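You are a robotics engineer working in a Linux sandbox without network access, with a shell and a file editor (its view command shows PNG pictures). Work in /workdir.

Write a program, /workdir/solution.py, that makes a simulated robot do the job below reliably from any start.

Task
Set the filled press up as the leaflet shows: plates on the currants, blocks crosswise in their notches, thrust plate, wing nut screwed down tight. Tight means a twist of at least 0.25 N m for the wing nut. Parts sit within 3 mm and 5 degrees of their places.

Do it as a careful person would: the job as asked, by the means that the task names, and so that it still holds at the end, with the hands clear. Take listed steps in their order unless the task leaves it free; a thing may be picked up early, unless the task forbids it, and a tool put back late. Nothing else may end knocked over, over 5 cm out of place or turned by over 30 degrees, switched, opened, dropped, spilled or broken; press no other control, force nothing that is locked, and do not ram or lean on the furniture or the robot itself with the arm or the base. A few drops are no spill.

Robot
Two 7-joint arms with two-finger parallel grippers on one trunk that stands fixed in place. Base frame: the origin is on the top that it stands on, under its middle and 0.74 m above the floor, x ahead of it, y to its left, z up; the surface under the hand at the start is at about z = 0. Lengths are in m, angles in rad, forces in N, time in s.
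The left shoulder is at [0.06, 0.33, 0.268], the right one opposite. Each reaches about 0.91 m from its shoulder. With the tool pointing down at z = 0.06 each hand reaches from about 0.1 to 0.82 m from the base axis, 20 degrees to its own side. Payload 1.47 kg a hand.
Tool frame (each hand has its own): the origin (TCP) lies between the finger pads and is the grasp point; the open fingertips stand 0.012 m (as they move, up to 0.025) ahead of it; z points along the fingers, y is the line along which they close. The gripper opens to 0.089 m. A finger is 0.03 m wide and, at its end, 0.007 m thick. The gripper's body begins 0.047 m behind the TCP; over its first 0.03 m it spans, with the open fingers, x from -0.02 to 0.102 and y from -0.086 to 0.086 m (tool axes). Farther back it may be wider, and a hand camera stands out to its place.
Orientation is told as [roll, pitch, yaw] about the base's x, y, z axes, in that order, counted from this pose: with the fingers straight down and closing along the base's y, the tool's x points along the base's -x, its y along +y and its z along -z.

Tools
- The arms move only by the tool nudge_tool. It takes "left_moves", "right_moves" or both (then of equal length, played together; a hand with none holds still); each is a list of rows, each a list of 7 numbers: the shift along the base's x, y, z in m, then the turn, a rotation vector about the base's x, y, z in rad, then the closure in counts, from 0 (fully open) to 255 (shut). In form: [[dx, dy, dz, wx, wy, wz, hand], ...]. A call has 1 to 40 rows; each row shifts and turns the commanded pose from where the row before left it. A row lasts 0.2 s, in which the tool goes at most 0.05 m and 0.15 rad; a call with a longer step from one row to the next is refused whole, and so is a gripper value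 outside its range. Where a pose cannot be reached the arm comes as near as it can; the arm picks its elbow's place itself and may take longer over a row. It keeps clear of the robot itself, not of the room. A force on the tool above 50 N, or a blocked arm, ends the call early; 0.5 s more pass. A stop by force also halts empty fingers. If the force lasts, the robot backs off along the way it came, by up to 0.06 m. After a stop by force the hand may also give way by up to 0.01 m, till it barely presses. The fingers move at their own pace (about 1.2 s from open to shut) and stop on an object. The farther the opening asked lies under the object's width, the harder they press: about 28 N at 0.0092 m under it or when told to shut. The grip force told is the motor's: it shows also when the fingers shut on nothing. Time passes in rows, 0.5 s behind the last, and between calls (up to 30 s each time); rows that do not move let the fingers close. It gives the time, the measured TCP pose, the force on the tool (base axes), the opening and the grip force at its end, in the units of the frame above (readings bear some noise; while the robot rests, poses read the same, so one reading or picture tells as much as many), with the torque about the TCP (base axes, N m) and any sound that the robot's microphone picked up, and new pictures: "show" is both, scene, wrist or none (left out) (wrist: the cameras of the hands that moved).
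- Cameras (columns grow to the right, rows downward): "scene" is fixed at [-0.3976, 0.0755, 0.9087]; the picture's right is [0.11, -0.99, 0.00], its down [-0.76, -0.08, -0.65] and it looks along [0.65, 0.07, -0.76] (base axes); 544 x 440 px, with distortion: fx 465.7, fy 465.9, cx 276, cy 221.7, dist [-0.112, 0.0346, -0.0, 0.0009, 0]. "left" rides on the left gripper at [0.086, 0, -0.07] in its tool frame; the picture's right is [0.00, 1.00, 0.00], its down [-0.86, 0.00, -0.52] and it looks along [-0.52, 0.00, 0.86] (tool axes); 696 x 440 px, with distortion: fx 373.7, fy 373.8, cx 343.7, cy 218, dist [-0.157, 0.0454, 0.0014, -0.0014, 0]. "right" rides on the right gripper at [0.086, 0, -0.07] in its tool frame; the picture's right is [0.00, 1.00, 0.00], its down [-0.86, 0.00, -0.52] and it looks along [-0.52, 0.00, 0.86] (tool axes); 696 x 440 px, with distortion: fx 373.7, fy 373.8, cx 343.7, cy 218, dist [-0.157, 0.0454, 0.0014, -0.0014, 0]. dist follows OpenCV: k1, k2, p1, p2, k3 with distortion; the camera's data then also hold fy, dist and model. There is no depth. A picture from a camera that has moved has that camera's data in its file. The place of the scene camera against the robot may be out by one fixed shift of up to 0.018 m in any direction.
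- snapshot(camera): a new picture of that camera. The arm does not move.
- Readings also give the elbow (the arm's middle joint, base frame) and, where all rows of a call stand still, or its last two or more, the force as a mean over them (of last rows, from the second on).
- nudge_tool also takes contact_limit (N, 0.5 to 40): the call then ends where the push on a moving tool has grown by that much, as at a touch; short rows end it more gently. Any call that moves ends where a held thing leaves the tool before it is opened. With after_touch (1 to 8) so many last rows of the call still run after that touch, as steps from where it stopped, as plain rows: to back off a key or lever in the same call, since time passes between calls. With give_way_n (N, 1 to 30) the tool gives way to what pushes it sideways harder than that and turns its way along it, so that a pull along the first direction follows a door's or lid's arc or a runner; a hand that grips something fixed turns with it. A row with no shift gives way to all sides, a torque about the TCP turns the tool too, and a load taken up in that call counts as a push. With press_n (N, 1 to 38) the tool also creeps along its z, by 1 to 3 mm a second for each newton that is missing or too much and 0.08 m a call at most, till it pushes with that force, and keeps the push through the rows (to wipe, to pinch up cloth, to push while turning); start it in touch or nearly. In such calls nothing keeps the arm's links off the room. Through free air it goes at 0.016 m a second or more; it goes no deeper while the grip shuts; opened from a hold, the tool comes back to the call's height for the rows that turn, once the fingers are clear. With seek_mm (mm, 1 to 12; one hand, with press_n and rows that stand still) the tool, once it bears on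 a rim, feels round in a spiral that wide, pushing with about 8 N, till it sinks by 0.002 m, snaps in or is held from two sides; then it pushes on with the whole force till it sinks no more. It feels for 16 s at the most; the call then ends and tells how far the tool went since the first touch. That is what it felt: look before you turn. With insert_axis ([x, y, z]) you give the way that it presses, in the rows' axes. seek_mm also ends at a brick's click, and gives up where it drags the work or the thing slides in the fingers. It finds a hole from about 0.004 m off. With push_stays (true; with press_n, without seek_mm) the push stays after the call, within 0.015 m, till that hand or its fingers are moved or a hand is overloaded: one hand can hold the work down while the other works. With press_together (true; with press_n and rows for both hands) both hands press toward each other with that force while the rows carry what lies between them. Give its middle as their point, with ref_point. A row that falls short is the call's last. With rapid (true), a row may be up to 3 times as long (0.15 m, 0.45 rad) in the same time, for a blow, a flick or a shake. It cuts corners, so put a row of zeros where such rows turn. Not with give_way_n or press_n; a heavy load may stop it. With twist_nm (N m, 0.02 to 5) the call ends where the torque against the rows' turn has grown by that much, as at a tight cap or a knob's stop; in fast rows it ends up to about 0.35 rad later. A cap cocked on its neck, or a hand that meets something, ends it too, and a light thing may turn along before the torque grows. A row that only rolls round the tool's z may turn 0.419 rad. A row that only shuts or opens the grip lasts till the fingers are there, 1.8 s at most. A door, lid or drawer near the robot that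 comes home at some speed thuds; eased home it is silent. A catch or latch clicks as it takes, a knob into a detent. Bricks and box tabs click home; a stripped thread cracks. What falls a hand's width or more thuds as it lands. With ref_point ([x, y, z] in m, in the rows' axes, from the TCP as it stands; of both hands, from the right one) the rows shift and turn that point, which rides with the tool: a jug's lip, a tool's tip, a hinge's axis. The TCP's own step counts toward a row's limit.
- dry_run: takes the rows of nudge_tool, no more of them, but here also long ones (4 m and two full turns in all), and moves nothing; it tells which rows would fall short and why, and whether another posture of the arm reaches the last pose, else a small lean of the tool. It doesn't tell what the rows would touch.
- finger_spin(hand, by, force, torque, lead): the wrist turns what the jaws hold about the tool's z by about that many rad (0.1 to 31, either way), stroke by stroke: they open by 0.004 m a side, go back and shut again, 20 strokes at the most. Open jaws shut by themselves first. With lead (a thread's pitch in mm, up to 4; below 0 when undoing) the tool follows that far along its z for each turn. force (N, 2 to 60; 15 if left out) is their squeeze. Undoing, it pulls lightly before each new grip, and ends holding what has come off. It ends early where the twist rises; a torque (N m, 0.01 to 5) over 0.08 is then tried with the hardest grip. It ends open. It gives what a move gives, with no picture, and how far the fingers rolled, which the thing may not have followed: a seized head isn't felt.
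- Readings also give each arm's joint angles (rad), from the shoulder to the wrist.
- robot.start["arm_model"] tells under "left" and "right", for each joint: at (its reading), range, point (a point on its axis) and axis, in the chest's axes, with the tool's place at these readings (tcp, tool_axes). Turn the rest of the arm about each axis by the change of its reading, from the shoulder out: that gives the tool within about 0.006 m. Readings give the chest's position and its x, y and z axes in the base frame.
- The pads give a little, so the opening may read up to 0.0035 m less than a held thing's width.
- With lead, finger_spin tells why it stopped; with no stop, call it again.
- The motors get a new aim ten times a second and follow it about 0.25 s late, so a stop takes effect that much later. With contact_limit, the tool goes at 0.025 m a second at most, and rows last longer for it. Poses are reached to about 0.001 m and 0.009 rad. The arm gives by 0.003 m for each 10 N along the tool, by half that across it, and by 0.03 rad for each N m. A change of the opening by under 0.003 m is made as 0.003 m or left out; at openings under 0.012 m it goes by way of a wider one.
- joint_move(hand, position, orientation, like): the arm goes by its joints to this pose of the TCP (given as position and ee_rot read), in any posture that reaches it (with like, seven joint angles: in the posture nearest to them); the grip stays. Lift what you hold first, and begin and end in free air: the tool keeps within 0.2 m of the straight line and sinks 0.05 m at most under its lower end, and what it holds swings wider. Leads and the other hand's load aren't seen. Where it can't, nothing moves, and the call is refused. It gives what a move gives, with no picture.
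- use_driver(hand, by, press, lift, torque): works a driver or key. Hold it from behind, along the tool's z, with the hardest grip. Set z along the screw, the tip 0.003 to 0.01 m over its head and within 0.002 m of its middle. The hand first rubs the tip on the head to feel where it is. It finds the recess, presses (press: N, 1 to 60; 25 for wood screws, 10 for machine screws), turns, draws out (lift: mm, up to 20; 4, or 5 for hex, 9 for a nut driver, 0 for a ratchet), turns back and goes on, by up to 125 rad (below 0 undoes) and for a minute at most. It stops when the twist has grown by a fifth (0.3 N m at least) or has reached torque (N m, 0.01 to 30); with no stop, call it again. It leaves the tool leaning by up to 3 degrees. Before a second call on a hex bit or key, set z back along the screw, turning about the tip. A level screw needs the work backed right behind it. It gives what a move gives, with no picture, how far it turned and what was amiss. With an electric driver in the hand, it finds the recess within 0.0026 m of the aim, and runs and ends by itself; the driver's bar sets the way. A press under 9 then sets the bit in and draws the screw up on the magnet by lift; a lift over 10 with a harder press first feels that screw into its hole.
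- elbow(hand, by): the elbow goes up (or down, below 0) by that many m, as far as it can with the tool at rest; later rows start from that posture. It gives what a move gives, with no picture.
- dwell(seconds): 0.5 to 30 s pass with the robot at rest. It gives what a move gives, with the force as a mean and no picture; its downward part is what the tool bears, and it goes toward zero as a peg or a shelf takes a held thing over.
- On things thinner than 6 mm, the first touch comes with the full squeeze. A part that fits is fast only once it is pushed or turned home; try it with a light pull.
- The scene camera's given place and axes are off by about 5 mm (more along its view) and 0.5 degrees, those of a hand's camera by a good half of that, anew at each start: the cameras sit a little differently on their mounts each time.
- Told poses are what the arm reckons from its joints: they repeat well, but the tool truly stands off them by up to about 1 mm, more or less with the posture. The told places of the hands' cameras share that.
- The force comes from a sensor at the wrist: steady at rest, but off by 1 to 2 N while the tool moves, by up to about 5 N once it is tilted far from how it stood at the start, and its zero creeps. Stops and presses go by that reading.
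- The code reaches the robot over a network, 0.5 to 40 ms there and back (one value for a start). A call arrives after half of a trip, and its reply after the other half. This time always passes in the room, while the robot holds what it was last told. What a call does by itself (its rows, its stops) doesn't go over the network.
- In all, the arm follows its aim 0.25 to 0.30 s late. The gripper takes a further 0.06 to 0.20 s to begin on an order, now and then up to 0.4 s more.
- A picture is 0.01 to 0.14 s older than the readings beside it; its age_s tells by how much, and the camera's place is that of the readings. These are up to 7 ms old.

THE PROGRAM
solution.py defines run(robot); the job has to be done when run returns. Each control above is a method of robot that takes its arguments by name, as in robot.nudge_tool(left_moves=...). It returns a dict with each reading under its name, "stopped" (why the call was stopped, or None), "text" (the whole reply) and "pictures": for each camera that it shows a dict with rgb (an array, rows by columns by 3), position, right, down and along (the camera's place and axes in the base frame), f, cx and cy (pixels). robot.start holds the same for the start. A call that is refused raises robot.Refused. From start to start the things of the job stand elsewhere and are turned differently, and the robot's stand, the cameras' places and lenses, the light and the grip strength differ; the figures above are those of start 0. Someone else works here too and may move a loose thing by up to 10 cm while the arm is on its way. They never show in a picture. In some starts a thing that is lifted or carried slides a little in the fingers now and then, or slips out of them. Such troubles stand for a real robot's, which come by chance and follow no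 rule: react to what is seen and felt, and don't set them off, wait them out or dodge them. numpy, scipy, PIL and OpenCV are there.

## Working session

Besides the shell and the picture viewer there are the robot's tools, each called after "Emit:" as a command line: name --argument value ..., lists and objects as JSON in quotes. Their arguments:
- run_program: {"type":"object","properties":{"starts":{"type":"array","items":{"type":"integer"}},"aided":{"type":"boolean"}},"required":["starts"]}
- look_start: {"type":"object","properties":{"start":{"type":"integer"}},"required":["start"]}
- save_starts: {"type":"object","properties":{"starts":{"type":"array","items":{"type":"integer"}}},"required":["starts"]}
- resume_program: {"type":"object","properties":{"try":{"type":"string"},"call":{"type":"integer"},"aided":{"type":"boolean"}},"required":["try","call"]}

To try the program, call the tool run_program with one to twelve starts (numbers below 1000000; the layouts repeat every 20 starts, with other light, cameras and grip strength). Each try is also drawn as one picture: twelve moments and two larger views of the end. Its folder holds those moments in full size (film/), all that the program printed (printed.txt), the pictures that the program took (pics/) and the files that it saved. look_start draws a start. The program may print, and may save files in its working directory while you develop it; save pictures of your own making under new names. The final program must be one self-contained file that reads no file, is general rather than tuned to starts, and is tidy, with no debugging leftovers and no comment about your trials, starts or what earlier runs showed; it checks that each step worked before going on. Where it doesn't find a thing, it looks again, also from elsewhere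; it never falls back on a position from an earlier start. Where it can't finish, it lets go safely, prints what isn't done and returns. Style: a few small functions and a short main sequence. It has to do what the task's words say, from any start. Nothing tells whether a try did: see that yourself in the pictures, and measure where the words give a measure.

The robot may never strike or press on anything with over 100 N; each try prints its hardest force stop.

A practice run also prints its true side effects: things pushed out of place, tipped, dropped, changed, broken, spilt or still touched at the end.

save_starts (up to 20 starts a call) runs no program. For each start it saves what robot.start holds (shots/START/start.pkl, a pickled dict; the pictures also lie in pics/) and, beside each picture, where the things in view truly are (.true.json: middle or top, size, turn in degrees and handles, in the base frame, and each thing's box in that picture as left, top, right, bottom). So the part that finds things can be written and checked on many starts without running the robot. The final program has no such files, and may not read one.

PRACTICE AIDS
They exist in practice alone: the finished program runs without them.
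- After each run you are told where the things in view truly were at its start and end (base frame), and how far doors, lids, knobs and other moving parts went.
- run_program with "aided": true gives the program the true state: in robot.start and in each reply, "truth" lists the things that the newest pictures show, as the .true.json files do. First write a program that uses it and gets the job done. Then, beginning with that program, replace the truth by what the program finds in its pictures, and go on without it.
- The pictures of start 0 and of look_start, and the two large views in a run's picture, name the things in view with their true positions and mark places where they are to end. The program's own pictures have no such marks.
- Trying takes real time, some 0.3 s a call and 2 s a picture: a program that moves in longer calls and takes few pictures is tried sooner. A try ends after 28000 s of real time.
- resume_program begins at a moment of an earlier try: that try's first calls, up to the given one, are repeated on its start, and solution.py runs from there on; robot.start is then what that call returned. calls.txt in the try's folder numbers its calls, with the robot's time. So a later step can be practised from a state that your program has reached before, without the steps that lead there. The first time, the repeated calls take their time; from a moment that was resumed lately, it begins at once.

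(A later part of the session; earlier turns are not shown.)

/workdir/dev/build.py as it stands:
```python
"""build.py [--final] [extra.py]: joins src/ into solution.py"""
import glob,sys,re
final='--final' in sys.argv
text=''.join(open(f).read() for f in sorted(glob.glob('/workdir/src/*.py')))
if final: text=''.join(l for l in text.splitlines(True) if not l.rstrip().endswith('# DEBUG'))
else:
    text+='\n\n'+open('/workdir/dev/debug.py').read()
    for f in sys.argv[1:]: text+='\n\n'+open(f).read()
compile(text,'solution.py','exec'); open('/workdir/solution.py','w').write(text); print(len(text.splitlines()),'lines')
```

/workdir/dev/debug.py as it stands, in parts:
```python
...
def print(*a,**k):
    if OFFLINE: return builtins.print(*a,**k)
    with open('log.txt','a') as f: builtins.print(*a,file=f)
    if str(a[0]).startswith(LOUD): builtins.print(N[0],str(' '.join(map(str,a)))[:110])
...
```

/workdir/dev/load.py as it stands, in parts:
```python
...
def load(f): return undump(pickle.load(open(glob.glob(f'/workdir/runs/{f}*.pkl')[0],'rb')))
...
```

View /workdir/runs/035_start317/film.png

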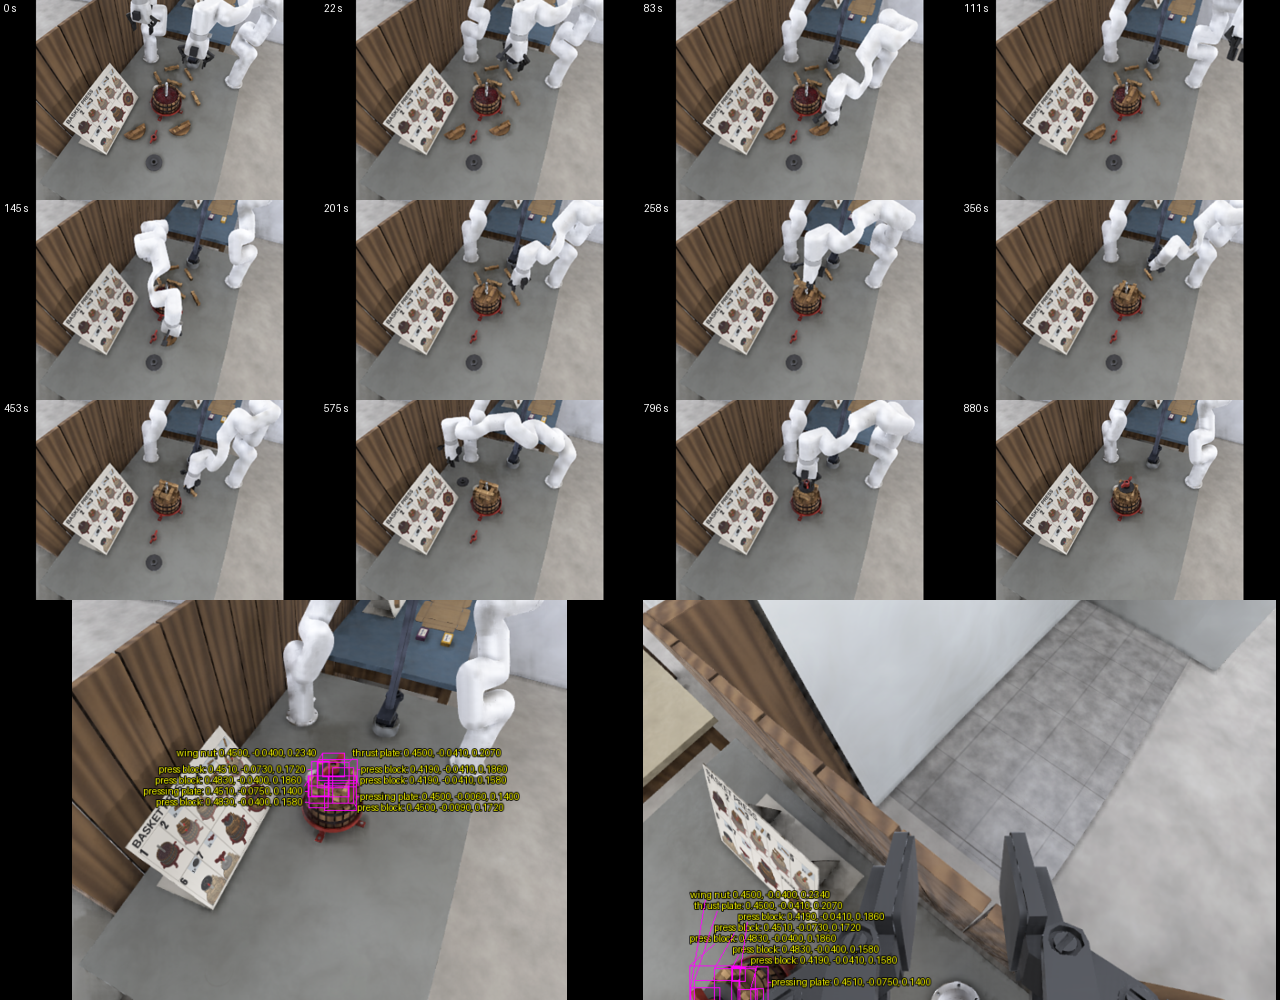

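Emit:
run_program --starts '[300,301,303,304,306,307,316,318]'

```text
start 300: the program ran to its end; ended at 1239 s after 447 calls; force stops 0; side effects: none; picture: runs/036_start300/film.png
truly, at the start (base frame, m): pressing plate middle [0.45, 0.445, 0.016], turned 33.0 degrees; pressing plate middle [0.526, 0.314, 0.016], turned 146.0 degrees; press block middle [0.31, 0.354, 0.012], turned -78.0 degrees; press block middle [0.47, -0.043, 0.012], turned 178.0 degrees; press block middle [0.054, -0.18, 0.012], turned 91.0 degrees; press block middle [0.134, 0.041, 0.012], turned 41.0 degrees; press block middle [0.141, 0.192, 0.012], turned 133.0 degrees; press block middle [0.214, 0.003, 0.012], turned 173.0 degrees; thrust plate middle [0.493, 0.619, 0.009], turned 99.0 degrees; wing nut middle [0.741, 0.46, 0.018], turned 84.0 degrees; juice dish middle [0.346, 0.078, 0.013], turned -135.0 degrees
truly, at the end (base frame, m): pressing plate middle [0.371, 0.195, 0.14], turned -135.0 degrees; pressing plate middle [0.322, 0.244, 0.14], turned 45.0 degrees; press block middle [0.327, 0.276, 0.012], turned -78.0 degrees; press block middle [0.324, 0.196, 0.158], turned 135.0 degrees; press block middle [0.324, 0.242, 0.172], turned -135.0 degrees; press block middle [0.369, 0.196, 0.172], turned 45.0 degrees; press block middle [0.324, 0.197, 0.186], turned -45.0 degrees; press block middle [0.369, 0.242, 0.158], turned -45.0 degrees; thrust plate middle [0.493, 0.619, 0.009], turned 99.0 degrees; wing nut middle [0.741, 0.46, 0.018], turned 84.0 degrees
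Trying again: the pressing plate slipped out of the fingers.
Trying again: the press block slipped out of the fingers.
Trying again: the press block was not between the fingers.
Trying again: the press block slipped out of the fingers.
Not done: third blocks, thrust plate, wing nut; a press block is nowhere to be seen.

start 301: the program ran to its end; ended at 744 s after 372 calls; force stops 0; side effects: none; picture: runs/036_start301/film.png
truly, at the start (base frame, m): pressing plate middle [0.476, 0.49, 0.016], turned 127.0 degrees; pressing plate middle [0.551, 0.327, 0.016], turned -164.0 degrees; press block middle [0.47, -0.12, 0.012], turned -5.0 degrees; press block middle [0.214, 0.116, 0.012], turned -60.0 degrees; press block middle [0.33, 0.051, 0.012], turned 120.0 degrees; press block middle [0.28, 0.273, 0.012], turned 99.0 degrees; press block middle [0.322, -0.1, 0.012], turned -152.0 degrees; press block middle [0.139, -0.115, 0.012], turned 114.0 degrees; thrust plate middle [0.622, 0.567, 0.009], turned -6.0 degrees; wing nut middle [0.762, 0.486, 0.018], turned -72.0 degrees; juice dish middle [0.417, 0.078, 0.013], turned -135.0 degrees
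truly, at the end (base frame, m): pressing plate middle [0.442, 0.195, 0.14], turned -135.0 degrees; pressing plate middle [0.393, 0.243, 0.14], turned 45.0 degrees; press block middle [0.44, 0.197, 0.172], turned 45.0 degrees; press block middle [0.395, 0.196, 0.186], turned -45.0 degrees; press block middle [0.395, 0.197, 0.158], turned 135.0 degrees; press block middle [0.44, 0.242, 0.186], turned 136.0 degrees; press block middle [0.44, 0.242, 0.158], turned -45.0 degrees; press block middle [0.394, 0.242, 0.172], turned -135.0 degrees; thrust plate middle [0.417, 0.219, 0.207], turned -52.0 degrees; wing nut middle [0.417, 0.219, 0.234], turned 15.0 degrees
Trying again: the wing nut needs another grip.
The press is set up and the wing nut is tight.

start 303: the program ran to its end; ended at 1015 s after 485 calls; force stops 0; side effects: none; picture: runs/036_start303/film.png
truly, at the start (base frame, m): pressing plate middle [0.389, 0.378, 0.016], turned -142.0 degrees; pressing plate middle [0.561, 0.338, 0.016], turned -135.0 degrees; press block middle [0.27, 0.272, 0.012], turned -118.0 degrees; press block middle [0.567, 0.231, 0.012], turned 37.0 degrees; press block middle [0.489, -0.086, 0.012], turned 74.0 degrees; press block middle [0.321, 0.01, 0.012], turned -128.0 degrees; press block middle [0.172, 0.121, 0.012], turned 20.0 degrees; press block middle [0.355, -0.139, 0.012], turned -129.0 degrees; thrust plate middle [0.666, 0.488, 0.009], turned -94.0 degrees; wing nut middle [0.479, 0.479, 0.018], turned 74.0 degrees; juice dish middle [0.417, 0.078, 0.013], turned -135.0 degrees
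truly, at the end (base frame, m): pressing plate middle [0.393, 0.244, 0.14], turned 45.0 degrees; pressing plate middle [0.442, 0.195, 0.14], turned -135.0 degrees; press block middle [0.394, 0.196, 0.186], turned 136.0 degrees; press block middle [0.439, 0.196, 0.172], turned 45.0 degrees; press block middle [0.439, 0.242, 0.186], turned 136.0 degrees; press block middle [0.439, 0.242, 0.158], turned 135.0 degrees; press block middle [0.394, 0.242, 0.172], turned 45.0 degrees; press block middle [0.394, 0.197, 0.158], turned -45.0 degrees; thrust plate middle [0.417, 0.219, 0.207], turned -138.0 degrees; wing nut middle [0.417, 0.219, 0.234], turned 14.0 degrees
Trying again: the press block slipped out of the fingers.
Trying again: the press block slipped out of the fingers.
The press is set up and the wing nut is tight.

start 304: the program ran to its end; ended at 978 s after 475 calls; force stops 0; side effects: none; picture: runs/036_start304/film.png
truly, at the start (base frame, m): pressing plate middle [0.658, -0.007, 0.016], turned -19.0 degrees; pressing plate middle [0.643, -0.126, 0.016], turned 174.0 degrees; press block middle [0.226, 0.146, 0.012], turned -105.0 degrees; press block middle [0.431, 0.18, 0.012], turned 110.0 degrees; press block middle [0.251, -0.003, 0.012], turned -130.0 degrees; press block middle [0.222, -0.281, 0.012], turned -37.0 degrees; press block middle [0.13, 0.031, 0.012], turned -168.0 degrees; press block middle [0.098, -0.197, 0.012], turned 124.0 degrees; thrust plate middle [0.801, 0.079, 0.009], turned -169.0 degrees; wing nut middle [0.841, -0.153, 0.018], turned -3.0 degrees; juice dish middle [0.35, -0.14, 0.013], turned 180.0 degrees
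truly, at the end (base frame, m): pressing plate middle [0.45, -0.074, 0.14], turned 180.0 degrees; pressing plate middle [0.45, -0.005, 0.14], turned 0.0 degrees; press block middle [0.45, -0.008, 0.172], turned -180.0 degrees; press block middle [0.418, -0.04, 0.158], turned 90.0 degrees; press block middle [0.482, -0.04, 0.158], turned -90.0 degrees; press block middle [0.45, -0.072, 0.172], turned 0.0 degrees; press block middle [0.419, -0.04, 0.186], turned -90.0 degrees; press block middle [0.483, -0.039, 0.186], turned -90.0 degrees; thrust plate middle [0.45, -0.039, 0.207], turned 84.0 degrees; wing nut middle [0.45, -0.04, 0.234], turned 165.0 degrees
Trying again: the press block slipped out of the fingers.
The press is set up and the wing nut is tight.

start 306: the program ran to its end; ended at 689 s after 334 calls; force stops 0; side effects: none; picture: runs/036_start306/film.png
truly, at the start (base frame, m): pressing plate middle [0.389, 0.39, 0.016], turned -146.0 degrees; pressing plate middle [0.751, 0.486, 0.016], turned 32.0 degrees; press block middle [0.279, -0.178, 0.012], turned -46.0 degrees; press block middle [0.234, 0.176, 0.012], turned 93.0 degrees; press block middle [0.4, -0.075, 0.012], turned -74.0 degrees; press block middle [0.259, 0.062, 0.012], turned 19.0 degrees; press block middle [0.352, -0.162, 0.012], turned -32.0 degrees; press block middle [0.109, -0.096, 0.012], turned -146.0 degrees; thrust plate middle [0.635, 0.586, 0.009], turned -164.0 degrees; wing nut middle [0.561, 0.306, 0.018], turned -150.0 degrees; juice dish middle [0.417, 0.078, 0.013], turned -135.0 degrees
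truly, at the end (base frame, m): pressing plate middle [0.393, 0.244, 0.14], turned 45.0 degrees; pressing plate middle [0.442, 0.195, 0.14], turned -135.0 degrees; press block middle [0.44, 0.197, 0.172], turned 45.0 degrees; press block middle [0.439, 0.243, 0.186], turned -44.0 degrees; press block middle [0.44, 0.242, 0.158], turned -45.0 degrees; press block middle [0.395, 0.196, 0.158], turned 136.0 degrees; press block middle [0.394, 0.242, 0.172], turned 46.0 degrees; press block middle [0.394, 0.197, 0.186], turned -44.0 degrees; thrust plate middle [0.417, 0.22, 0.207], turned 151.0 degrees; wing nut middle [0.417, 0.219, 0.234], turned -169.0 degrees
The press is set up and the wing nut is tight.

start 307: the program ran to its end; ended at 1373 s after 521 calls; force stops 0; side effects: sk nut is still touched; picture: runs/036_start307/film.png
truly, at the start (base frame, m): pressing plate middle [0.569, 0.146, 0.016], turned 21.0 degrees; pressing plate middle [0.666, -0.063, 0.016], turned -45.0 degrees; press block middle [0.295, 0.227, 0.012], turned -102.0 degrees; press block middle [0.234, -0.122, 0.012], turned 79.0 degrees; press block middle [0.25, -0.02, 0.012], turned -179.0 degrees; press block middle [0.196, -0.32, 0.012], turned -113.0 degrees; press block middle [0.321, 0.086, 0.012], turned 169.0 degrees; press block middle [0.081, -0.106, 0.012], turned -70.0 degrees; thrust plate middle [0.868, 0.075, 0.009], turned -142.0 degrees; wing nut middle [0.894, -0.099, 0.018], turned -178.0 degrees; juice dish middle [0.35, -0.14, 0.013], turned 180.0 degrees; leaflet middle [0.709, -0.347, 0.133], turned -177.0 degrees
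truly, at the end (base frame, m): pressing plate middle [0.45, -0.006, 0.14], turned 0.0 degrees; pressing plate middle [0.45, -0.075, 0.14], turned -180.0 degrees; press block middle [0.45, -0.073, 0.172], turned -180.0 degrees; press block middle [0.418, -0.041, 0.158], turned 90.0 degrees; press block middle [0.482, -0.041, 0.158], turned 90.0 degrees; press block middle [0.482, -0.041, 0.186], turned -90.0 degrees; press block middle [0.45, -0.009, 0.172], turned 180.0 degrees; press block middle [0.418, -0.04, 0.186], turned -90.0 degrees; thrust plate middle [0.45, -0.04, 0.207], turned 158.0 degrees; wing nut middle [0.607, -0.098, 0.049], turned 5.0 degrees; leaflet middle [0.709, -0.347, 0.133], turned -177.0 degrees; juice dish middle [0.35, -0.14, 0.013], turned 180.0 degrees
Trying again: the press block slipped out of the fingers.
Trying again: the press block slipped out of the fingers.
Trying again: the press block slipped out of the fingers.
Trying again: the thrust plate slipped out of the fingers.
Trying again: the wing nut slipped out of the fingers.
Trying again: the right arm was stopped on its way.
Trying again: the wing nut slipped out of the fingers.
Trying again: the hands find no way to turn the wing nut over.
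Trying again: the hands find no way to turn the wing nut over.
Trying again: the hands find no way to turn the wing nut over.
Trying again: the hands find no way to turn the wing nut over.
Trying again: the hands find no way to turn the wing nut over.
Trying again: the hands find no way to turn the wing nut over.
Trying again: the hands find no way to turn the wing nut over.
Trying again: the hands find no way to turn the wing nut over.
Trying again: the hands find no way to turn the wing nut over.
Trying again: the hands find no way to turn the wing nut over.
Trying again: the hands find no way to turn the wing nut over.
Trying again: the hands find no way to turn the wing nut over.
Trying again: the hands find no way to turn the wing nut over.
Trying again: the hands find no way to turn the wing nut over.
Trying again: the hands find no way to turn the wing nut over.
Trying again: the hands find no way to turn the wing nut over.
Trying again: the hands find no way to turn the wing nut over.
Trying again: the hands find no way to turn the wing nut over.
Trying again: the hands find no way to turn the wing nut over.
Not done: wing nut; the step keeps failing.

start 316: the program ran to its end; ended at 1622 s after 403 calls; force stops 0; side effects: none; picture: runs/036_start316/film.png
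truly, at the start (base frame, m): pressing plate middle [0.268, 0.448, 0.016], turned 130.0 degrees; pressing plate middle [0.541, 0.371, 0.016], turned -110.0 degrees; press block middle [0.249, 0.123, 0.012], turned 80.0 degrees; press block middle [0.331, -0.048, 0.012], turned -3.0 degrees; press block middle [0.184, 0.349, 0.012], turned -97.0 degrees; press block middle [0.107, 0.19, 0.012], turned -18.0 degrees; press block middle [0.189, -0.075, 0.012], turned 77.0 degrees; press block middle [0.089, -0.167, 0.012], turned 100.0 degrees; thrust plate middle [0.567, 0.577, 0.009], turned -154.0 degrees; wing nut middle [0.674, 0.436, 0.018], turned -148.0 degrees; juice dish middle [0.346, 0.078, 0.013], turned -135.0 degrees
truly, at the end (base frame, m): pressing plate middle [0.322, 0.244, 0.14], turned 45.0 degrees; pressing plate middle [0.371, 0.195, 0.14], turned -135.0 degrees; press block middle [0.324, 0.196, 0.158], turned 135.0 degrees; press block middle [0.324, 0.242, 0.172], turned -135.0 degrees; press block middle [0.324, 0.196, 0.186], turned 135.0 degrees; press block middle [0.369, 0.242, 0.158], turned 135.0 degrees; press block middle [0.369, 0.196, 0.172], turned -135.0 degrees; thrust plate middle [0.567, 0.577, 0.009], turned -154.0 degrees; wing nut middle [0.674, 0.436, 0.018], turned -148.0 degrees
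Trying again: the press block slipped out of the fingers.
Trying again: the press block slipped out of the fingers.
Trying again: the press block needs another grip.
Trying again: the press block slipped out of the fingers.
Trying again: the left arm finds no clear way.
Trying again: the left arm finds no clear way.
Trying again: the left arm finds no clear way.
Trying again: the left arm finds no clear way.
Trying again: the left arm finds no clear way.
Trying again: the left arm finds no clear way.
Trying again: the left arm finds no clear way.
Trying again: the left arm finds no clear way.
Trying again: the left arm finds no clear way.
Trying again: the left arm finds no clear way.
Trying again: the left arm finds no clear way.
Trying again: the left arm finds no clear way.
Trying again: the left arm finds no clear way.
Trying again: the left arm finds no clear way.
Trying again: the left arm finds no clear way.
Trying again: the left arm finds no clear way.
Trying again: the left arm finds no clear way.
Trying again: the left arm finds no clear way.
Trying again: the left arm finds no clear way.
Trying again: the left arm finds no clear way.
Trying again: the left arm finds no clear way.
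Trying again: the left arm finds no clear way.
Not done: third blocks, thrust plate, wing nut; the step keeps failing.

start 318: the program ran to its end; ended at 868 s after 414 calls; force stops 0; side effects: none; picture: runs/036_start318/film.png
truly, at the start (base frame, m): pressing plate middle [0.665, 0.031, 0.016], turned 114.0 degrees; pressing plate middle [0.63, -0.132, 0.016], turned 167.0 degrees; press block middle [0.324, 0.051, 0.012], turned -37.0 degrees; press block middle [0.452, 0.116, 0.012], turned 151.0 degrees; press block middle [0.217, -0.066, 0.012], turned 169.0 degrees; press block middle [0.179, 0.033, 0.012], turned 8.0 degrees; press block middle [0.225, -0.207, 0.012], turned -61.0 degrees; press block middle [0.147, -0.181, 0.012], turned -82.0 degrees; thrust plate middle [0.781, 0.203, 0.009], turned -73.0 degrees; wing nut middle [0.78, -0.129, 0.018], turned -72.0 degrees
truly, at the end (base frame, m): pressing plate middle [0.45, -0.074, 0.14], turned -180.0 degrees; pressing plate middle [0.451, -0.006, 0.14], turned 0.0 degrees; press block middle [0.483, -0.041, 0.186], turned -90.0 degrees; press block middle [0.483, -0.04, 0.158], turned 90.0 degrees; press block middle [0.419, -0.04, 0.158], turned -90.0 degrees; press block middle [0.451, -0.009, 0.172], turned -180.0 degrees; press block middle [0.451, -0.073, 0.172], turned 0.0 degrees; press block middle [0.419, -0.041, 0.186], turned -90.0 degrees; thrust plate middle [0.45, -0.041, 0.207], turned -104.0 degrees; wing nut middle [0.45, -0.04, 0.234], turned -15.0 degrees
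Trying again: the press block was not between the fingers.
The press is set up and the wing nut is tight.
```

View /workdir/runs/036_start300/film.png

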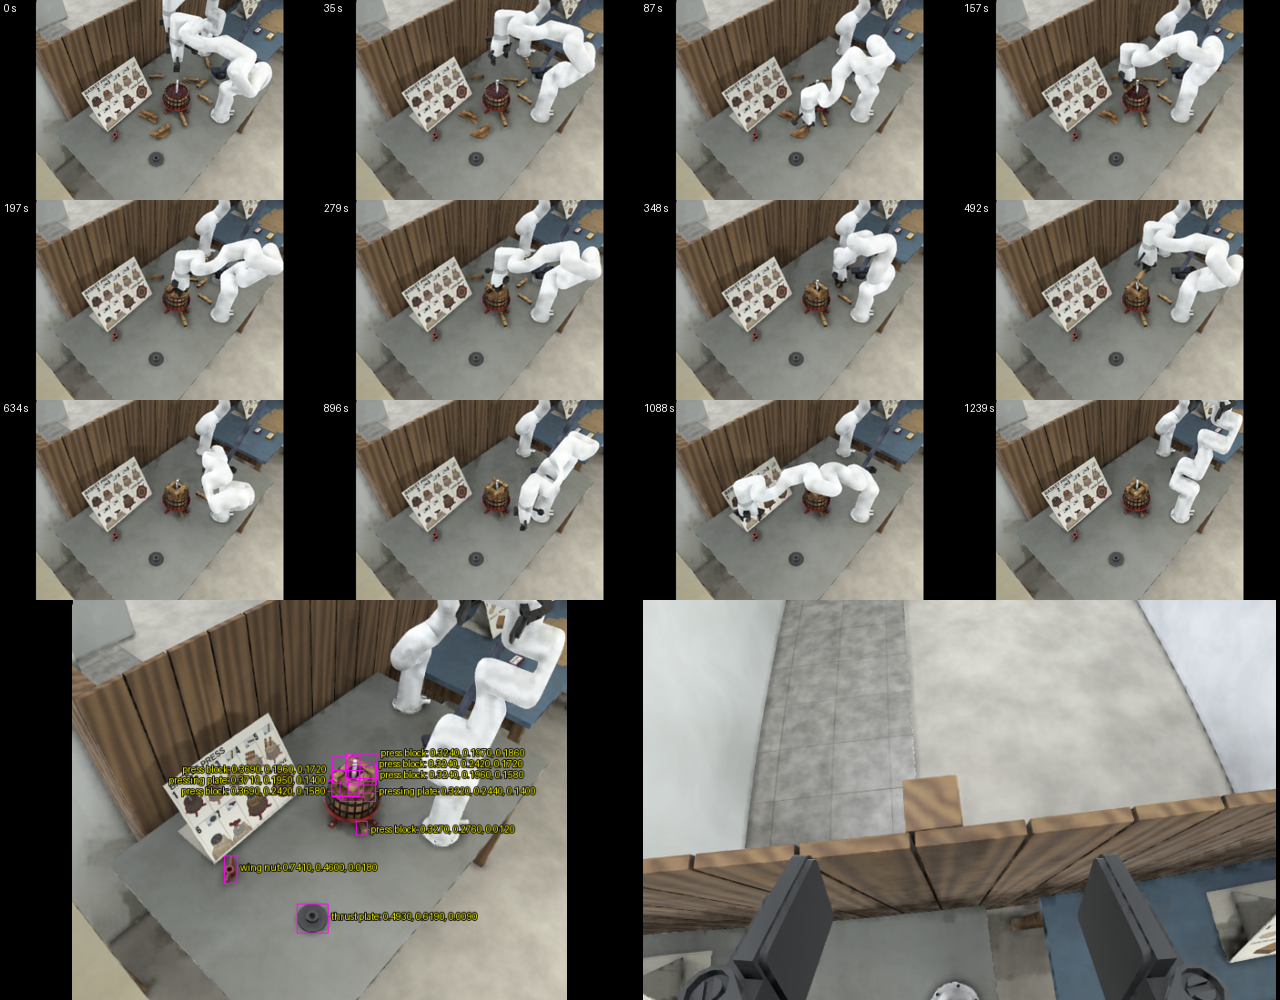

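View /workdir/runs/036_start307/film.png

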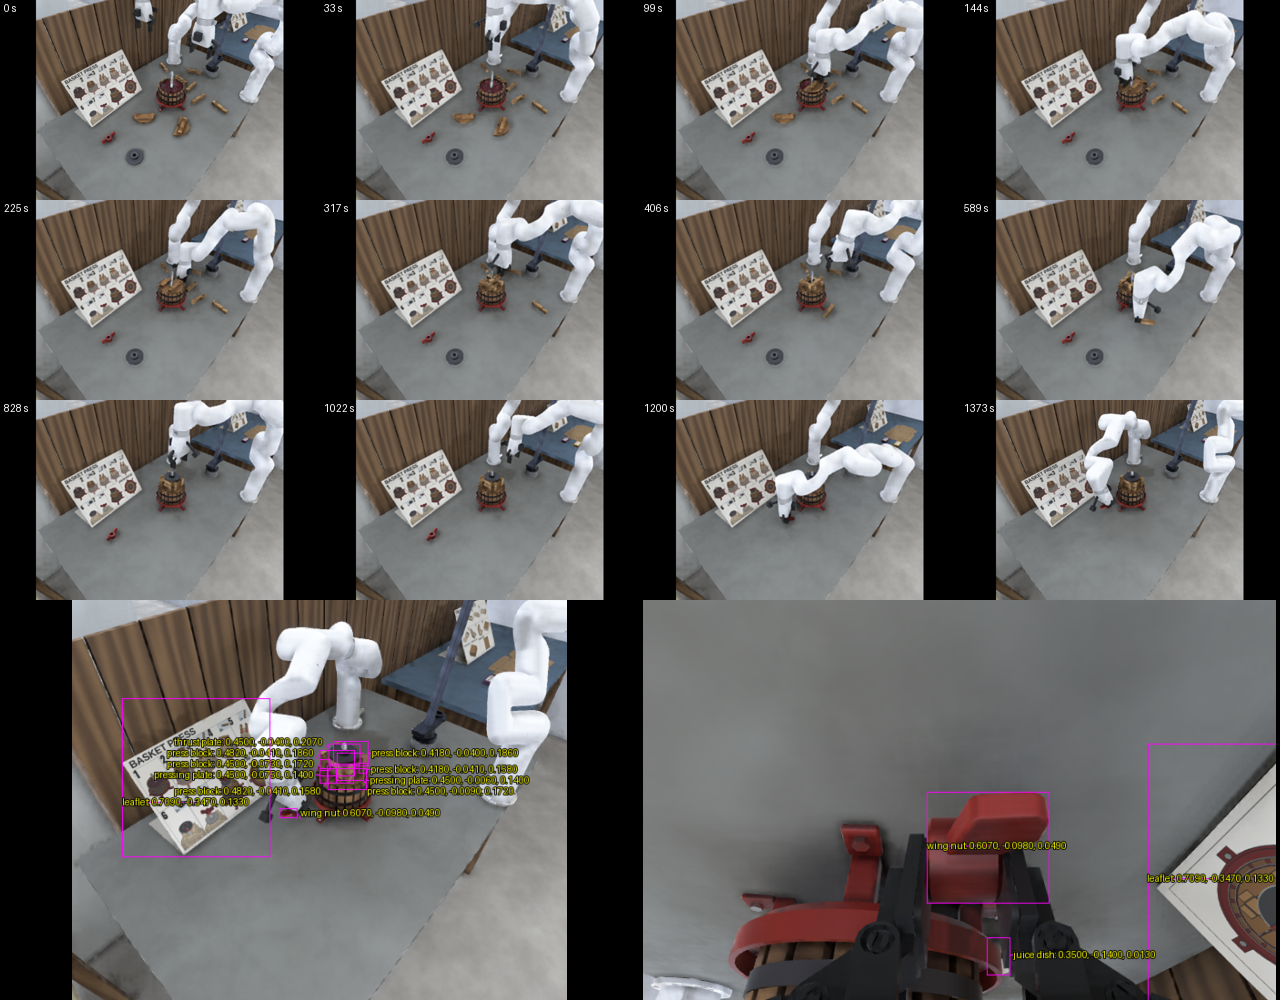

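View /workdir/runs/036_start316/film.png

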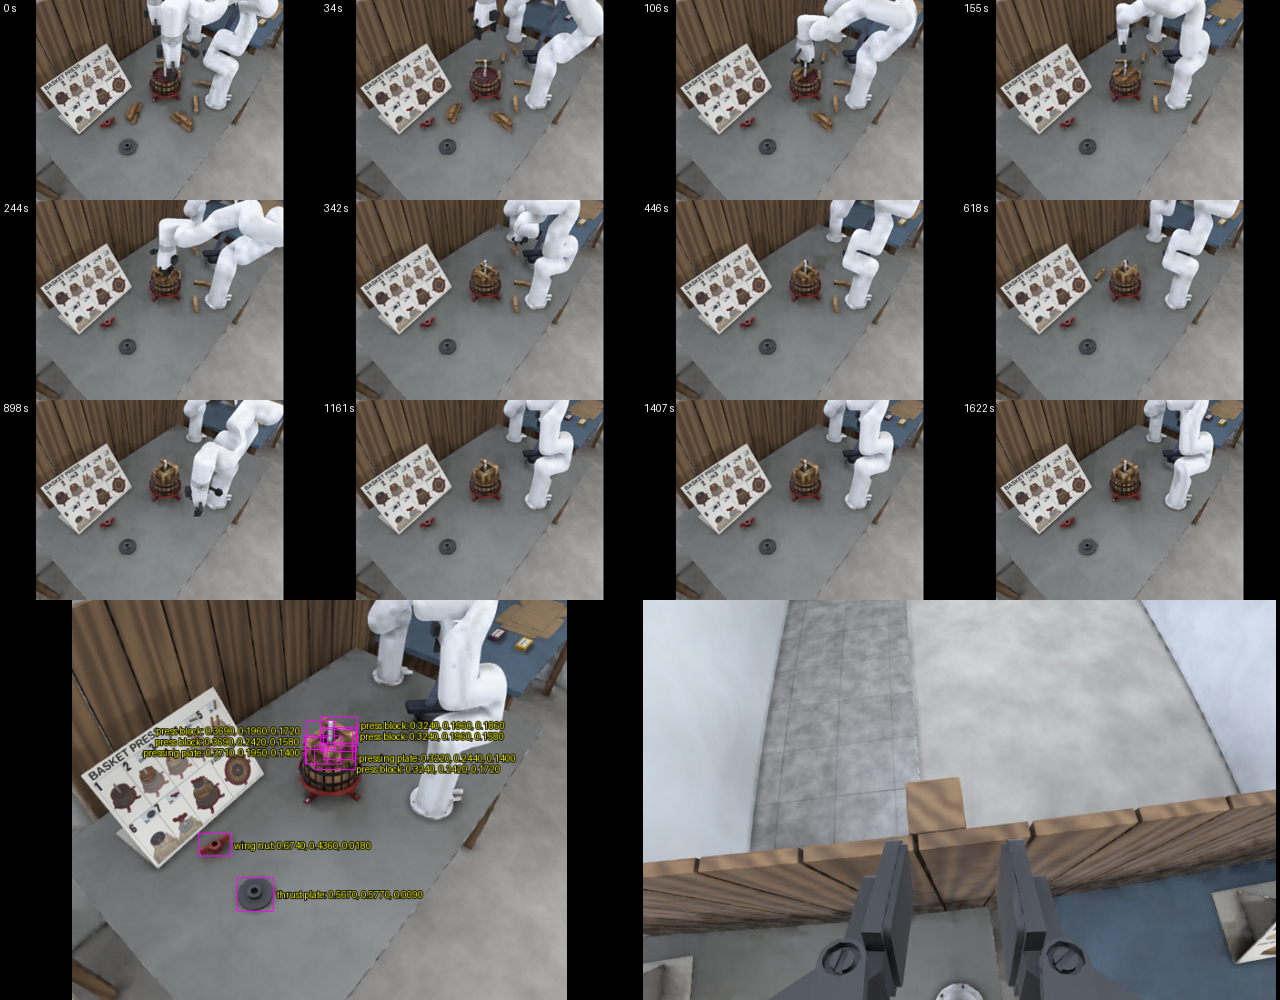

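```bash
cd /workdir; for s in 300 307 316; do ls runs/036_start$s/pics | wc -l; ls runs/036_start$s/pics | tail -4; done; cat runs/036_start300/pics/$(ls runs/036_start300/pics | grep json | tail -1); echo; cat dev/load.py dev/resume.py dev/mont.py
```

```text
270
488_left.json
488_left.png
490_left.json
490_left.png
268
546_right.json
546_right.png
553_right.json
553_right.png
218
425_left.json
425_left.png
427_left.json
427_left.png
{"position": [-0.1333, 0.025, 0.2493], "right": [-0.8688, -0.4952, 0.0006], "down": [-0.4232, 0.7431, 0.5184], "along": [-0.2572, 0.4502, -0.8551], "f": 373.7, "cx": 343.7, "cy": 218.0, "fy": 373.8, "dist": [-0.157, 0.0454, 0.0014, -0.0014, 0], "model": "radial", "age_s": 0.035}
import warnings; warnings.simplefilter("ignore")
import glob,sys,pickle,json,time
sys.path.insert(0,'/workdir/dev')
for _f in sorted(glob.glob('/workdir/src/*.py')): exec(compile(open(_f).read(),_f,'exec'))
from mont import mont,pic
np.set_printoptions(precision=4,suppress=True,linewidth=200)
def start(i): return pickle.load(open(f'/workdir/shots/{i}/start.pkl','rb'))
def truth(i):
    T={}
    for c in ('scene','left','right'):
        for t in json.load(open(f'/workdir/shots/{i}/pics/000_{c}.true.json'))['things']: T[(t['name'],tuple(np.round(t['centre'],2)))]=t
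    return list(T.values())
def startviews(s):
    B={}
    for h in ('left','right'):
        c,r=Linkage(s,h).balls(np.array([s[h+'_joint angles']]),hand_balls(0.089)); B[h]=np.c_[c[0],r]
    V=[View(s['pictures']['scene'],camera_of(s['pictures']['scene']),balls=np.vstack(list(B.values())))]
    for h,o in (('left','right'),('right','left')):
        V.append(View(s['pictures'][h],camera_of(s['pictures'][h]),blind=placed(pose(*s[h+'_position'],*s[h+'_ee_rot'][::-1])@DOWN,finger_solids(0.089)),balls=np.vstack([B[h][:12],B[o]])))
    return V
def shade(V):
    im=V.picture['rgb'][:,:,::-1].copy(); h,w=im.shape[:2]; p=V.picture
    uv=np.stack(np.meshgrid(np.arange(w),np.arange(h)),-1).reshape(-1,1,2).astype(float)
    n=cv2.undistortPoints(uv,np.array([[p['f'],0,p['cx']],[0,p['fy'],p['cy']],[0,0,1]]),p['dist']).reshape(-1,2)
    m=~V.shows(carry(V.camera,np.c_[n,np.ones(len(n))]*0.3)).reshape(h,w)
    im[m,1]=np.minimum(255,im[m,1].astype(int)+50); return im
exec(open('/workdir/dev/debug.py').read())
def load(f): return undump(pickle.load(open(glob.glob(f'/workdir/runs/{f}*.pkl')[0],'rb')))
def over(view,items,crop=None,k=1.0,solids=()):
    im=view.picture['rgb'][:,:,::-1]; x0,y0,x1,y1=crop or (0,0,696,440); im=cv2.resize(im[y0:y1,x0:x1],None,fx=k,fy=k,interpolation=cv2.INTER_CUBIC)
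    for (kind,place),c in zip(items,[(0,255,0),(255,0,0),(0,255,255),(255,255,0)]*5):
        P=carry(place,kind.edges[:,0]); P=P[view.shows(P,list(solids)+placed(place,kind.solids))]
        for q in view.project(P): cv2.circle(im,tuple(((q-[x0,y0]+0.5)*k-0.5).round().astype(int)),1,c,-1)
    return im
def picview(f,mount=np.eye(4),**k):
    p=json.load(open(f+'.json')); p={a:(np.array(b) if isinstance(b,list) else b) for a,b in p.items()}; p['rgb']=cv2.imread(f+'.png')[:,:,::-1].copy()
    return View(p,camera_of(p)@mount,**k)
"""resume.py DUMPGLOB extra.py: builds solution.py with a dump embedded as BLOB (pictures dropped)"""
import sys,glob,pickle,subprocess
d=pickle.load(open(glob.glob(f'/workdir/runs/{sys.argv[1]}*.pkl')[0],'rb')); d['state']=None; d['views']=None
open('/tmp/blob.py','w').write('BLOB=%r\n'%pickle.dumps(d))
subprocess.run(['python3','/workdir/dev/build.py','/tmp/blob.py']+sys.argv[2:]); print('call',d['n'])
import sys,pickle,cv2,numpy as np
def mont(ims,cols,scale=1.0,out='/tmp/a.png'):
    ims=list(ims)
    h=max(i.shape[0] for i in ims); w=max(i.shape[1] for i in ims)
    ims=[cv2.copyMakeBorder(i,0,h-i.shape[0],0,w-i.shape[1],cv2.BORDER_CONSTANT) for i in ims]
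    while len(ims)%cols: ims.append(np.zeros_like(ims[0]))
    im=np.vstack([np.hstack(ims[i:i+cols]) for i in range(0,len(ims),cols)])
    if scale!=1: im=cv2.resize(im,None,fx=scale,fy=scale,interpolation=cv2.INTER_CUBIC if scale>1 else cv2.INTER_AREA)
    cv2.imwrite(out,im)
def pic(f):
    o=pickle.load(open(f,'rb'))
    return list(o['pictures'].values())[0] if 'pictures' in o else o
if __name__=='__main__':
    cols=int(sys.argv[1]); sc=float(sys.argv[2])
    mont([cv2.imread(f) if f.endswith('png') else pic(f)['rgb'][:,:,::-1] for f in sys.argv[3:]],cols,sc)
```

```bash
cd /workdir && cat > /tmp/ls.py <<'E'
import sys,glob,json,numpy as np
d=sys.argv[1]; a,b=int(sys.argv[2]),int(sys.argv[3])
for f in sorted(glob.glob(f'/workdir/runs/{d}/pics/*.json')):
    n=f.split('/')[-1][:-5]
    if a<=int(n[:3])<=b:
        p=json.load(open(f)); e=np.array(p['position']); al=np.array(p['along']); t=e+al*e[2]/max(-al[2],0.2)
        print(n,np.round(e,2).tolist(),'->',np.round(t[:2],2).tolist(),end=' | ')
print()
E
python3 /tmp/ls.py 036_start300 230 360; echo; python3 /tmp/ls.py 036_start307 440 600; echo; python3 /tmp/ls.py 036_start316 330 500; echo; awk 'NR%20==0' runs/036_start300/calls.txt | tr '\n' ';'; sed -n '455,521p' runs/036_start307/calls.txt | tr '\n' ';'; ls runs/036_start300/film
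```

```text
232_left [0.05, -0.21, 0.17] -> [0.05, -0.2] | 235_left [0.28, -0.14, 0.2] -> [0.27, -0.13] | 241_left [0.26, -0.1, 0.23] -> [0.25, -0.08] | 245_left [0.3, -0.18, 0.2] -> [0.24, -0.07] | 251_left [0.29, -0.14, 0.14] -> [0.24, -0.07] | 255_left [0.36, 0.28, 0.3] -> [0.23, 0.15] | 257_left [0.35, 0.27, 0.29] -> [0.25, 0.17] | 264_left [0.35, 0.27, 0.37] -> [0.21, 0.13] | 268_left [0.28, 0.52, 0.15] -> [0.32, 0.29] | 279_left [0.37, 0.46, 0.25] -> [0.3, 0.33] | 281_left [0.31, 0.48, 0.25] -> [0.31, 0.33] | 284_left [0.26, 0.26, 0.35] -> [0.36, 0.45] | 286_left [0.31, 0.25, 0.35] -> [0.31, 0.46] | 291_left [0.26, 0.07, 0.15] -> [0.1, 0.24] | 297_left [0.26, 0.07, 0.09] -> [0.16, 0.18] | 302_left [0.29, 0.14, 0.25] -> [0.14, 0.14] | 305_left [0.05, 0.2, 0.25] -> [0.18, 0.12] | 307_left [0.1, 0.03, 0.25] -> [0.17, 0.16] | 309_left [0.16, 0.01, 0.25] -> [0.16, 0.16] | 313_left [0.07, 0.21, 0.19] -> [0.17, 0.15] | 319_left [0.1, 0.19, 0.14] -> [0.18, 0.15] | 330_left [0.36, 0.16, 0.32] -> [0.23, 0.3] | 332_left [0.36, 0.16, 0.3] -> [0.23, 0.29] | 340_left [0.36, 0.16, 0.38] -> [0.2, 0.32] | 343_left [0.47, 0.22, 0.38] -> [0.24, 0.22] | 345_left [0.35, 0.35, 0.38] -> [0.35, 0.11] | 347_left [0.28, 0.11, 0.38] -> [0.4, 0.31] | 349_left [0.35, 0.09, 0.38] -> [0.35, 0.32] | 353_left [0.27, 0.02, 0.25] -> [0.12, 0.02] | 355_left [0.04, 0.08, 0.25] -> [0.17, 0.01] | 357_left [0.04, -0.04, 0.25] -> [0.17, 0.03] | 359_left [0.15, -0.1, 0.25] -> [0.15, 0.05] | 

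440_left [0.44, -0.05, 0.34] -> [0.24, -0.05] | 442_left [0.32, 0.08, 0.34] -> [0.32, -0.13] | 444_left [0.19, -0.05, 0.34] -> [0.4, -0.05] | 446_left [0.32, -0.17, 0.34] -> [0.32, 0.03] | 450_left [0.51, 0.07, 0.38] -> [0.4, -0.13] | 452_left [0.45, 0.09, 0.38] -> [0.45, -0.15] | 454_left [0.32, -0.04, 0.38] -> [0.56, -0.04] | 456_left [0.45, -0.17, 0.38] -> [0.45, 0.07] | 459_left [0.3, -0.04, 0.25] -> [0.15, -0.04] | 461_left [0.06, 0.02, 0.25] -> [0.19, -0.05] | 463_left [0.04, -0.04, 0.25] -> [0.19, -0.04] | 465_left [0.17, -0.17, 0.25] -> [0.17, -0.02] | 470_left [0.37, -0.17, 0.25] -> [0.3, -0.3] | 472_left [0.31, -0.16, 0.25] -> [0.31, -0.31] | 474_left [0.25, -0.39, 0.25] -> [0.32, -0.26] | 476_left [0.31, -0.41, 0.25] -> [0.31, -0.26] | 481_left [0.59, -0.04, 0.25] -> [0.59, -0.19] | 484_left [0.25, -0.28, 0.32] -> [0.45, -0.28] | 487_left [0.73, 0.21, 0.25] -> [0.73, 0.06] | 489_left [0.52, -0.16, 0.25] -> [0.65, -0.09] | 497_right [0.84, -0.11, 0.23] -> [0.83, -0.11] | 503_right [0.86, -0.11, 0.18] -> [0.85, -0.11] | 510_right [0.65, -0.03, 0.21] -> [0.66, -0.05] | 515_right [0.68, -0.07, 0.24] -> [0.69, -0.09] | 521_left [0.71, -0.12, 0.19] -> [0.65, -0.02] | 528_left [0.71, -0.12, 0.14] -> [0.66, -0.05] | 532_left [0.67, 0.04, 0.25] -> [0.59, -0.09] | 534_left [0.61, 0.05, 0.25] -> [0.61, -0.1] | 537_left [0.5, -0.13, 0.25] -> [0.63, -0.06] | 539_left [0.61, -0.2, 0.25] -> [0.61, -0.05] | 546_right [0.73, -0.08, 0.17] -> [0.55, -0.1] | 553_right [0.71, -0.08, 0.11] -> [0.59, -0.09] | 

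332_left [0.36, 0.16, 0.32] -> [0.22, 0.3] | 334_left [0.36, 0.16, 0.3] -> [0.23, 0.29] | 341_left [0.36, 0.16, 0.38] -> [0.2, 0.33] | 344_left [0.47, 0.22, 0.38] -> [0.24, 0.22] | 346_left [0.35, 0.35, 0.38] -> [0.35, 0.11] | 348_left [0.28, 0.11, 0.38] -> [0.4, 0.31] | 350_left [0.35, 0.09, 0.38] -> [0.35, 0.33] | 354_left [0.28, 0.02, 0.25] -> [0.13, 0.02] | 356_left [0.04, 0.08, 0.25] -> [0.17, 0.01] | 358_left [0.04, -0.04, 0.25] -> [0.17, 0.03] | 360_left [0.15, -0.11, 0.25] -> [0.15, 0.05] | 364_left [0.48, 0.06, 0.25] -> [0.41, -0.07] | 366_left [0.42, 0.08, 0.25] -> [0.42, -0.08] | 368_left [0.29, -0.05, 0.25] -> [0.45, -0.05] | 370_left [0.42, -0.18, 0.25] -> [0.42, -0.03] | 375_left [0.67, 0.24, 0.35] -> [0.56, 0.06] | 378_left [0.56, 0.26, 0.25] -> [0.63, 0.13] | 381_left [0.53, 0.1, 0.35] -> [0.71, 0.2] | 384_left [0.67, 0.06, 0.35] -> [0.56, 0.24] | 389_left [0.67, 0.42, 0.25] -> [0.52, 0.42] | 391_left [0.54, 0.55, 0.25] -> [0.54, 0.39] | 393_left [0.48, 0.31, 0.25] -> [0.56, 0.44] | 395_left [0.54, 0.29, 0.25] -> [0.54, 0.44] | 398_left [0.4, 0.49, 0.25] -> [0.25, 0.49] | 400_left [0.27, 0.62, 0.25] -> [0.27, 0.46] | 402_left [0.15, 0.49, 0.25] -> [0.3, 0.49] | 405_left [0.34, 0.38, 0.25] -> [0.26, 0.51] | 408_left [0.26, 0.29, 0.37] -> [0.04, 0.29] | 411_left [0.08, 0.63, 0.32] -> [0.08, 0.43] | 416_left [-0.02, 0.13, 0.37] -> [0.09, 0.32] | 418_left [0.08, 0.04, 0.25] -> [0.08, 0.2] | 422_left [0.17, -0.05, 0.25] -> [0.04, -0.12] | 425_left [-0.15, -0.11, 0.25] -> [-0.02, -0.18] | 427_left [-0.17, -0.17, 0.25] -> [-0.02, -0.17] | 

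20 35.7 s nudge_tool;40 98.6 s nudge_tool;60 166.4 s nudge_tool;80 203.2 s nudge_tool;100 240.7 s nudge_tool;120 280.7 s nudge_tool;140 321.1 s nudge_tool;160 352.0 s nudge_tool;180 414.4 s nudge_tool;200 451.0 s nudge_tool;220 494.5 s nudge_tool;240 528.5 s nudge_tool;260 587.8 s nudge_tool;280 646.1 s nudge_tool;300 671.7 s nudge_tool;320 757.1 s joint_move;340 824.2 s nudge_tool;360 926.4 s joint_move;380 994.4 s joint_move;400 1066.6 s nudge_tool;420 1154.5 s joint_move;440 1207.7 s joint_move;455 1164.9 s joint_move;456 1166.3 s joint_move;457 1167.7 s joint_move;458 1168.4 s nudge_tool;459 1169.2 s nudge_tool;460 1176.3 s nudge_tool;461 1177.4 s nudge_tool;462 1178.8 s nudge_tool;463 1180.1 s nudge_tool;464 1180.9 s nudge_tool;465 1183.1 s joint_move;466 1186.0 s joint_move;467 1187.6 s nudge_tool;468 1189.3 s joint_move;469 1191.1 s joint_move;470 1191.9 s nudge_tool;471 1196.2 s nudge_tool;472 1197.6 s nudge_tool;473 1199.6 s nudge_tool;474 1201.5 s nudge_tool;475 1202.8 s nudge_tool;476 1203.6 s nudge_tool;477 1208.2 s nudge_tool;478 1211.5 s nudge_tool;479 1213.9 s joint_move;480 1214.7 s nudge_tool;481 1216.3 s joint_move;482 1217.0 s nudge_tool;483 1222.9 s joint_move;484 1223.8 s joint_move;485 1224.6 s nudge_tool;486 1226.8 s joint_move;487 1227.6 s nudge_tool;488 1252.4 s joint_move;489 1254.0 s joint_move;490 1255.4 s nudge_tool;491 1258.0 s joint_move;492 1259.6 s joint_move;493 1261.0 s joint_move;494 1262.6 s nudge_tool;495 1268.3 s nudge_tool;496 1269.4 s nudge_tool;497 1271.6 s nudge_tool;498 1272.7 s nudge_tool;499 1274.1 s nudge_tool;500 1274.8 s nudge_tool;501 1276.9 s nudge_tool;502 1281.3 s nudge_tool;503 1285.8 s nudge_tool;504 1291.0 s nudge_tool;505 1295.7 s nudge_tool;506 1300.1 s nudge_tool;507 1304.8 s nudge_tool;508 1309.1 s nudge_tool;509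 1313.7 s nudge_tool;510 1318.5 s nudge_tool;511 1323.5 s nudge_tool;512 1328.5 s nudge_tool;513 1333.4 s nudge_tool;514 1338.3 s nudge_tool;515 1343.4 s nudge_tool;516 1348.1 s nudge_tool;517 1353.0 s nudge_tool;518 1357.9 s nudge_tool;519 1362.8 s nudge_tool;520 1367.9 s nudge_tool;521 1373.0 s nudge_tool;00_0s.png
01_35s.png
02_87s.png
03_157s.png
04_197s.png
05_279s.png
06_348s.png
07_492s.png
08_634s.png
09_896s.png
10_1088s.png
11_1239s.png
```

```bash
cd /workdir/runs && P=036_start300/pics && python3 ../dev/mont.py 3 0.7 $P/268_left.png $P/279_left.png $P/281_left.png $P/284_left.png $P/286_left.png $P/345_left.png && cp /tmp/a.png /tmp/a300.png; P=036_start307/pics && python3 ../dev/mont.py 3 0.7 $P/{497_right,503_right,510_right,515_right,521_left,528_left,534_left,546_right,553_right}.png && cp /tmp/a.png /tmp/a307.png; python3 /tmp/ls.py 036_start316 200 332; P=036_start316/film; ls $P
```

```text
200_left [-0.1, -0.14, 0.25] -> [0.05, -0.14] | 203_left [0.36, -0.27, 0.25] -> [0.23, -0.19] | 208_left [0.18, -0.22, 0.2] -> [0.1, -0.13] | 214_left [0.16, -0.19, 0.14] -> [0.1, -0.13] | 218_left [0.4, 0.23, 0.3] -> [0.27, 0.1] | 220_left [0.4, 0.23, 0.29] -> [0.28, 0.11] | 227_left [0.4, 0.23, 0.37] -> [0.25, 0.07] | 235_right [0.11, 0.19, 0.21] -> [0.13, 0.18] | 242_left [0.21, 0.52, 0.15] -> [0.18, 0.28] | 249_left [0.21, 0.51, 0.09] -> [0.19, 0.37] | 258_left [0.46, 0.53, 0.25] -> [0.39, 0.4] | 260_left [0.4, 0.55, 0.25] -> [0.4, 0.4] | 263_left [0.34, 0.31, 0.25] -> [0.41, 0.44] | 265_left [0.4, 0.3, 0.25] -> [0.4, 0.45] | 270_left [0.45, 0.34, 0.2] -> [0.38, 0.44] | 276_left [0.43, 0.37, 0.14] -> [0.38, 0.44] | 278_left [0.29, 0.21, 0.3] -> [0.42, 0.33] | 280_left [0.29, 0.21, 0.29] -> [0.41, 0.33] | 288_left [0.29, 0.21, 0.37] -> [0.45, 0.36] | 296_right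 [0.01, 0.17, 0.19] -> [0.14, 0.18] | 303_right [0.05, 0.17, 0.13] -> [0.15, 0.18] | 307_right [0.51, 0.1, 0.17] -> [0.47, 0.03] | 312_right [0.51, 0.1, 0.21] -> [0.46, 0.01] | 322_left [0.54, 0.15, 0.2] -> [0.48, 0.04] | 328_left [0.52, 0.11, 0.14] -> [0.48, 0.04] | 332_left [0.36, 0.16, 0.32] -> [0.22, 0.3] | 
00_0s.png
01_34s.png
02_106s.png
03_155s.png
04_244s.png
05_342s.png
06_446s.png
07_618s.png
08_898s.png
09_1161s.png
10_1407s.png
11_1622s.png
```

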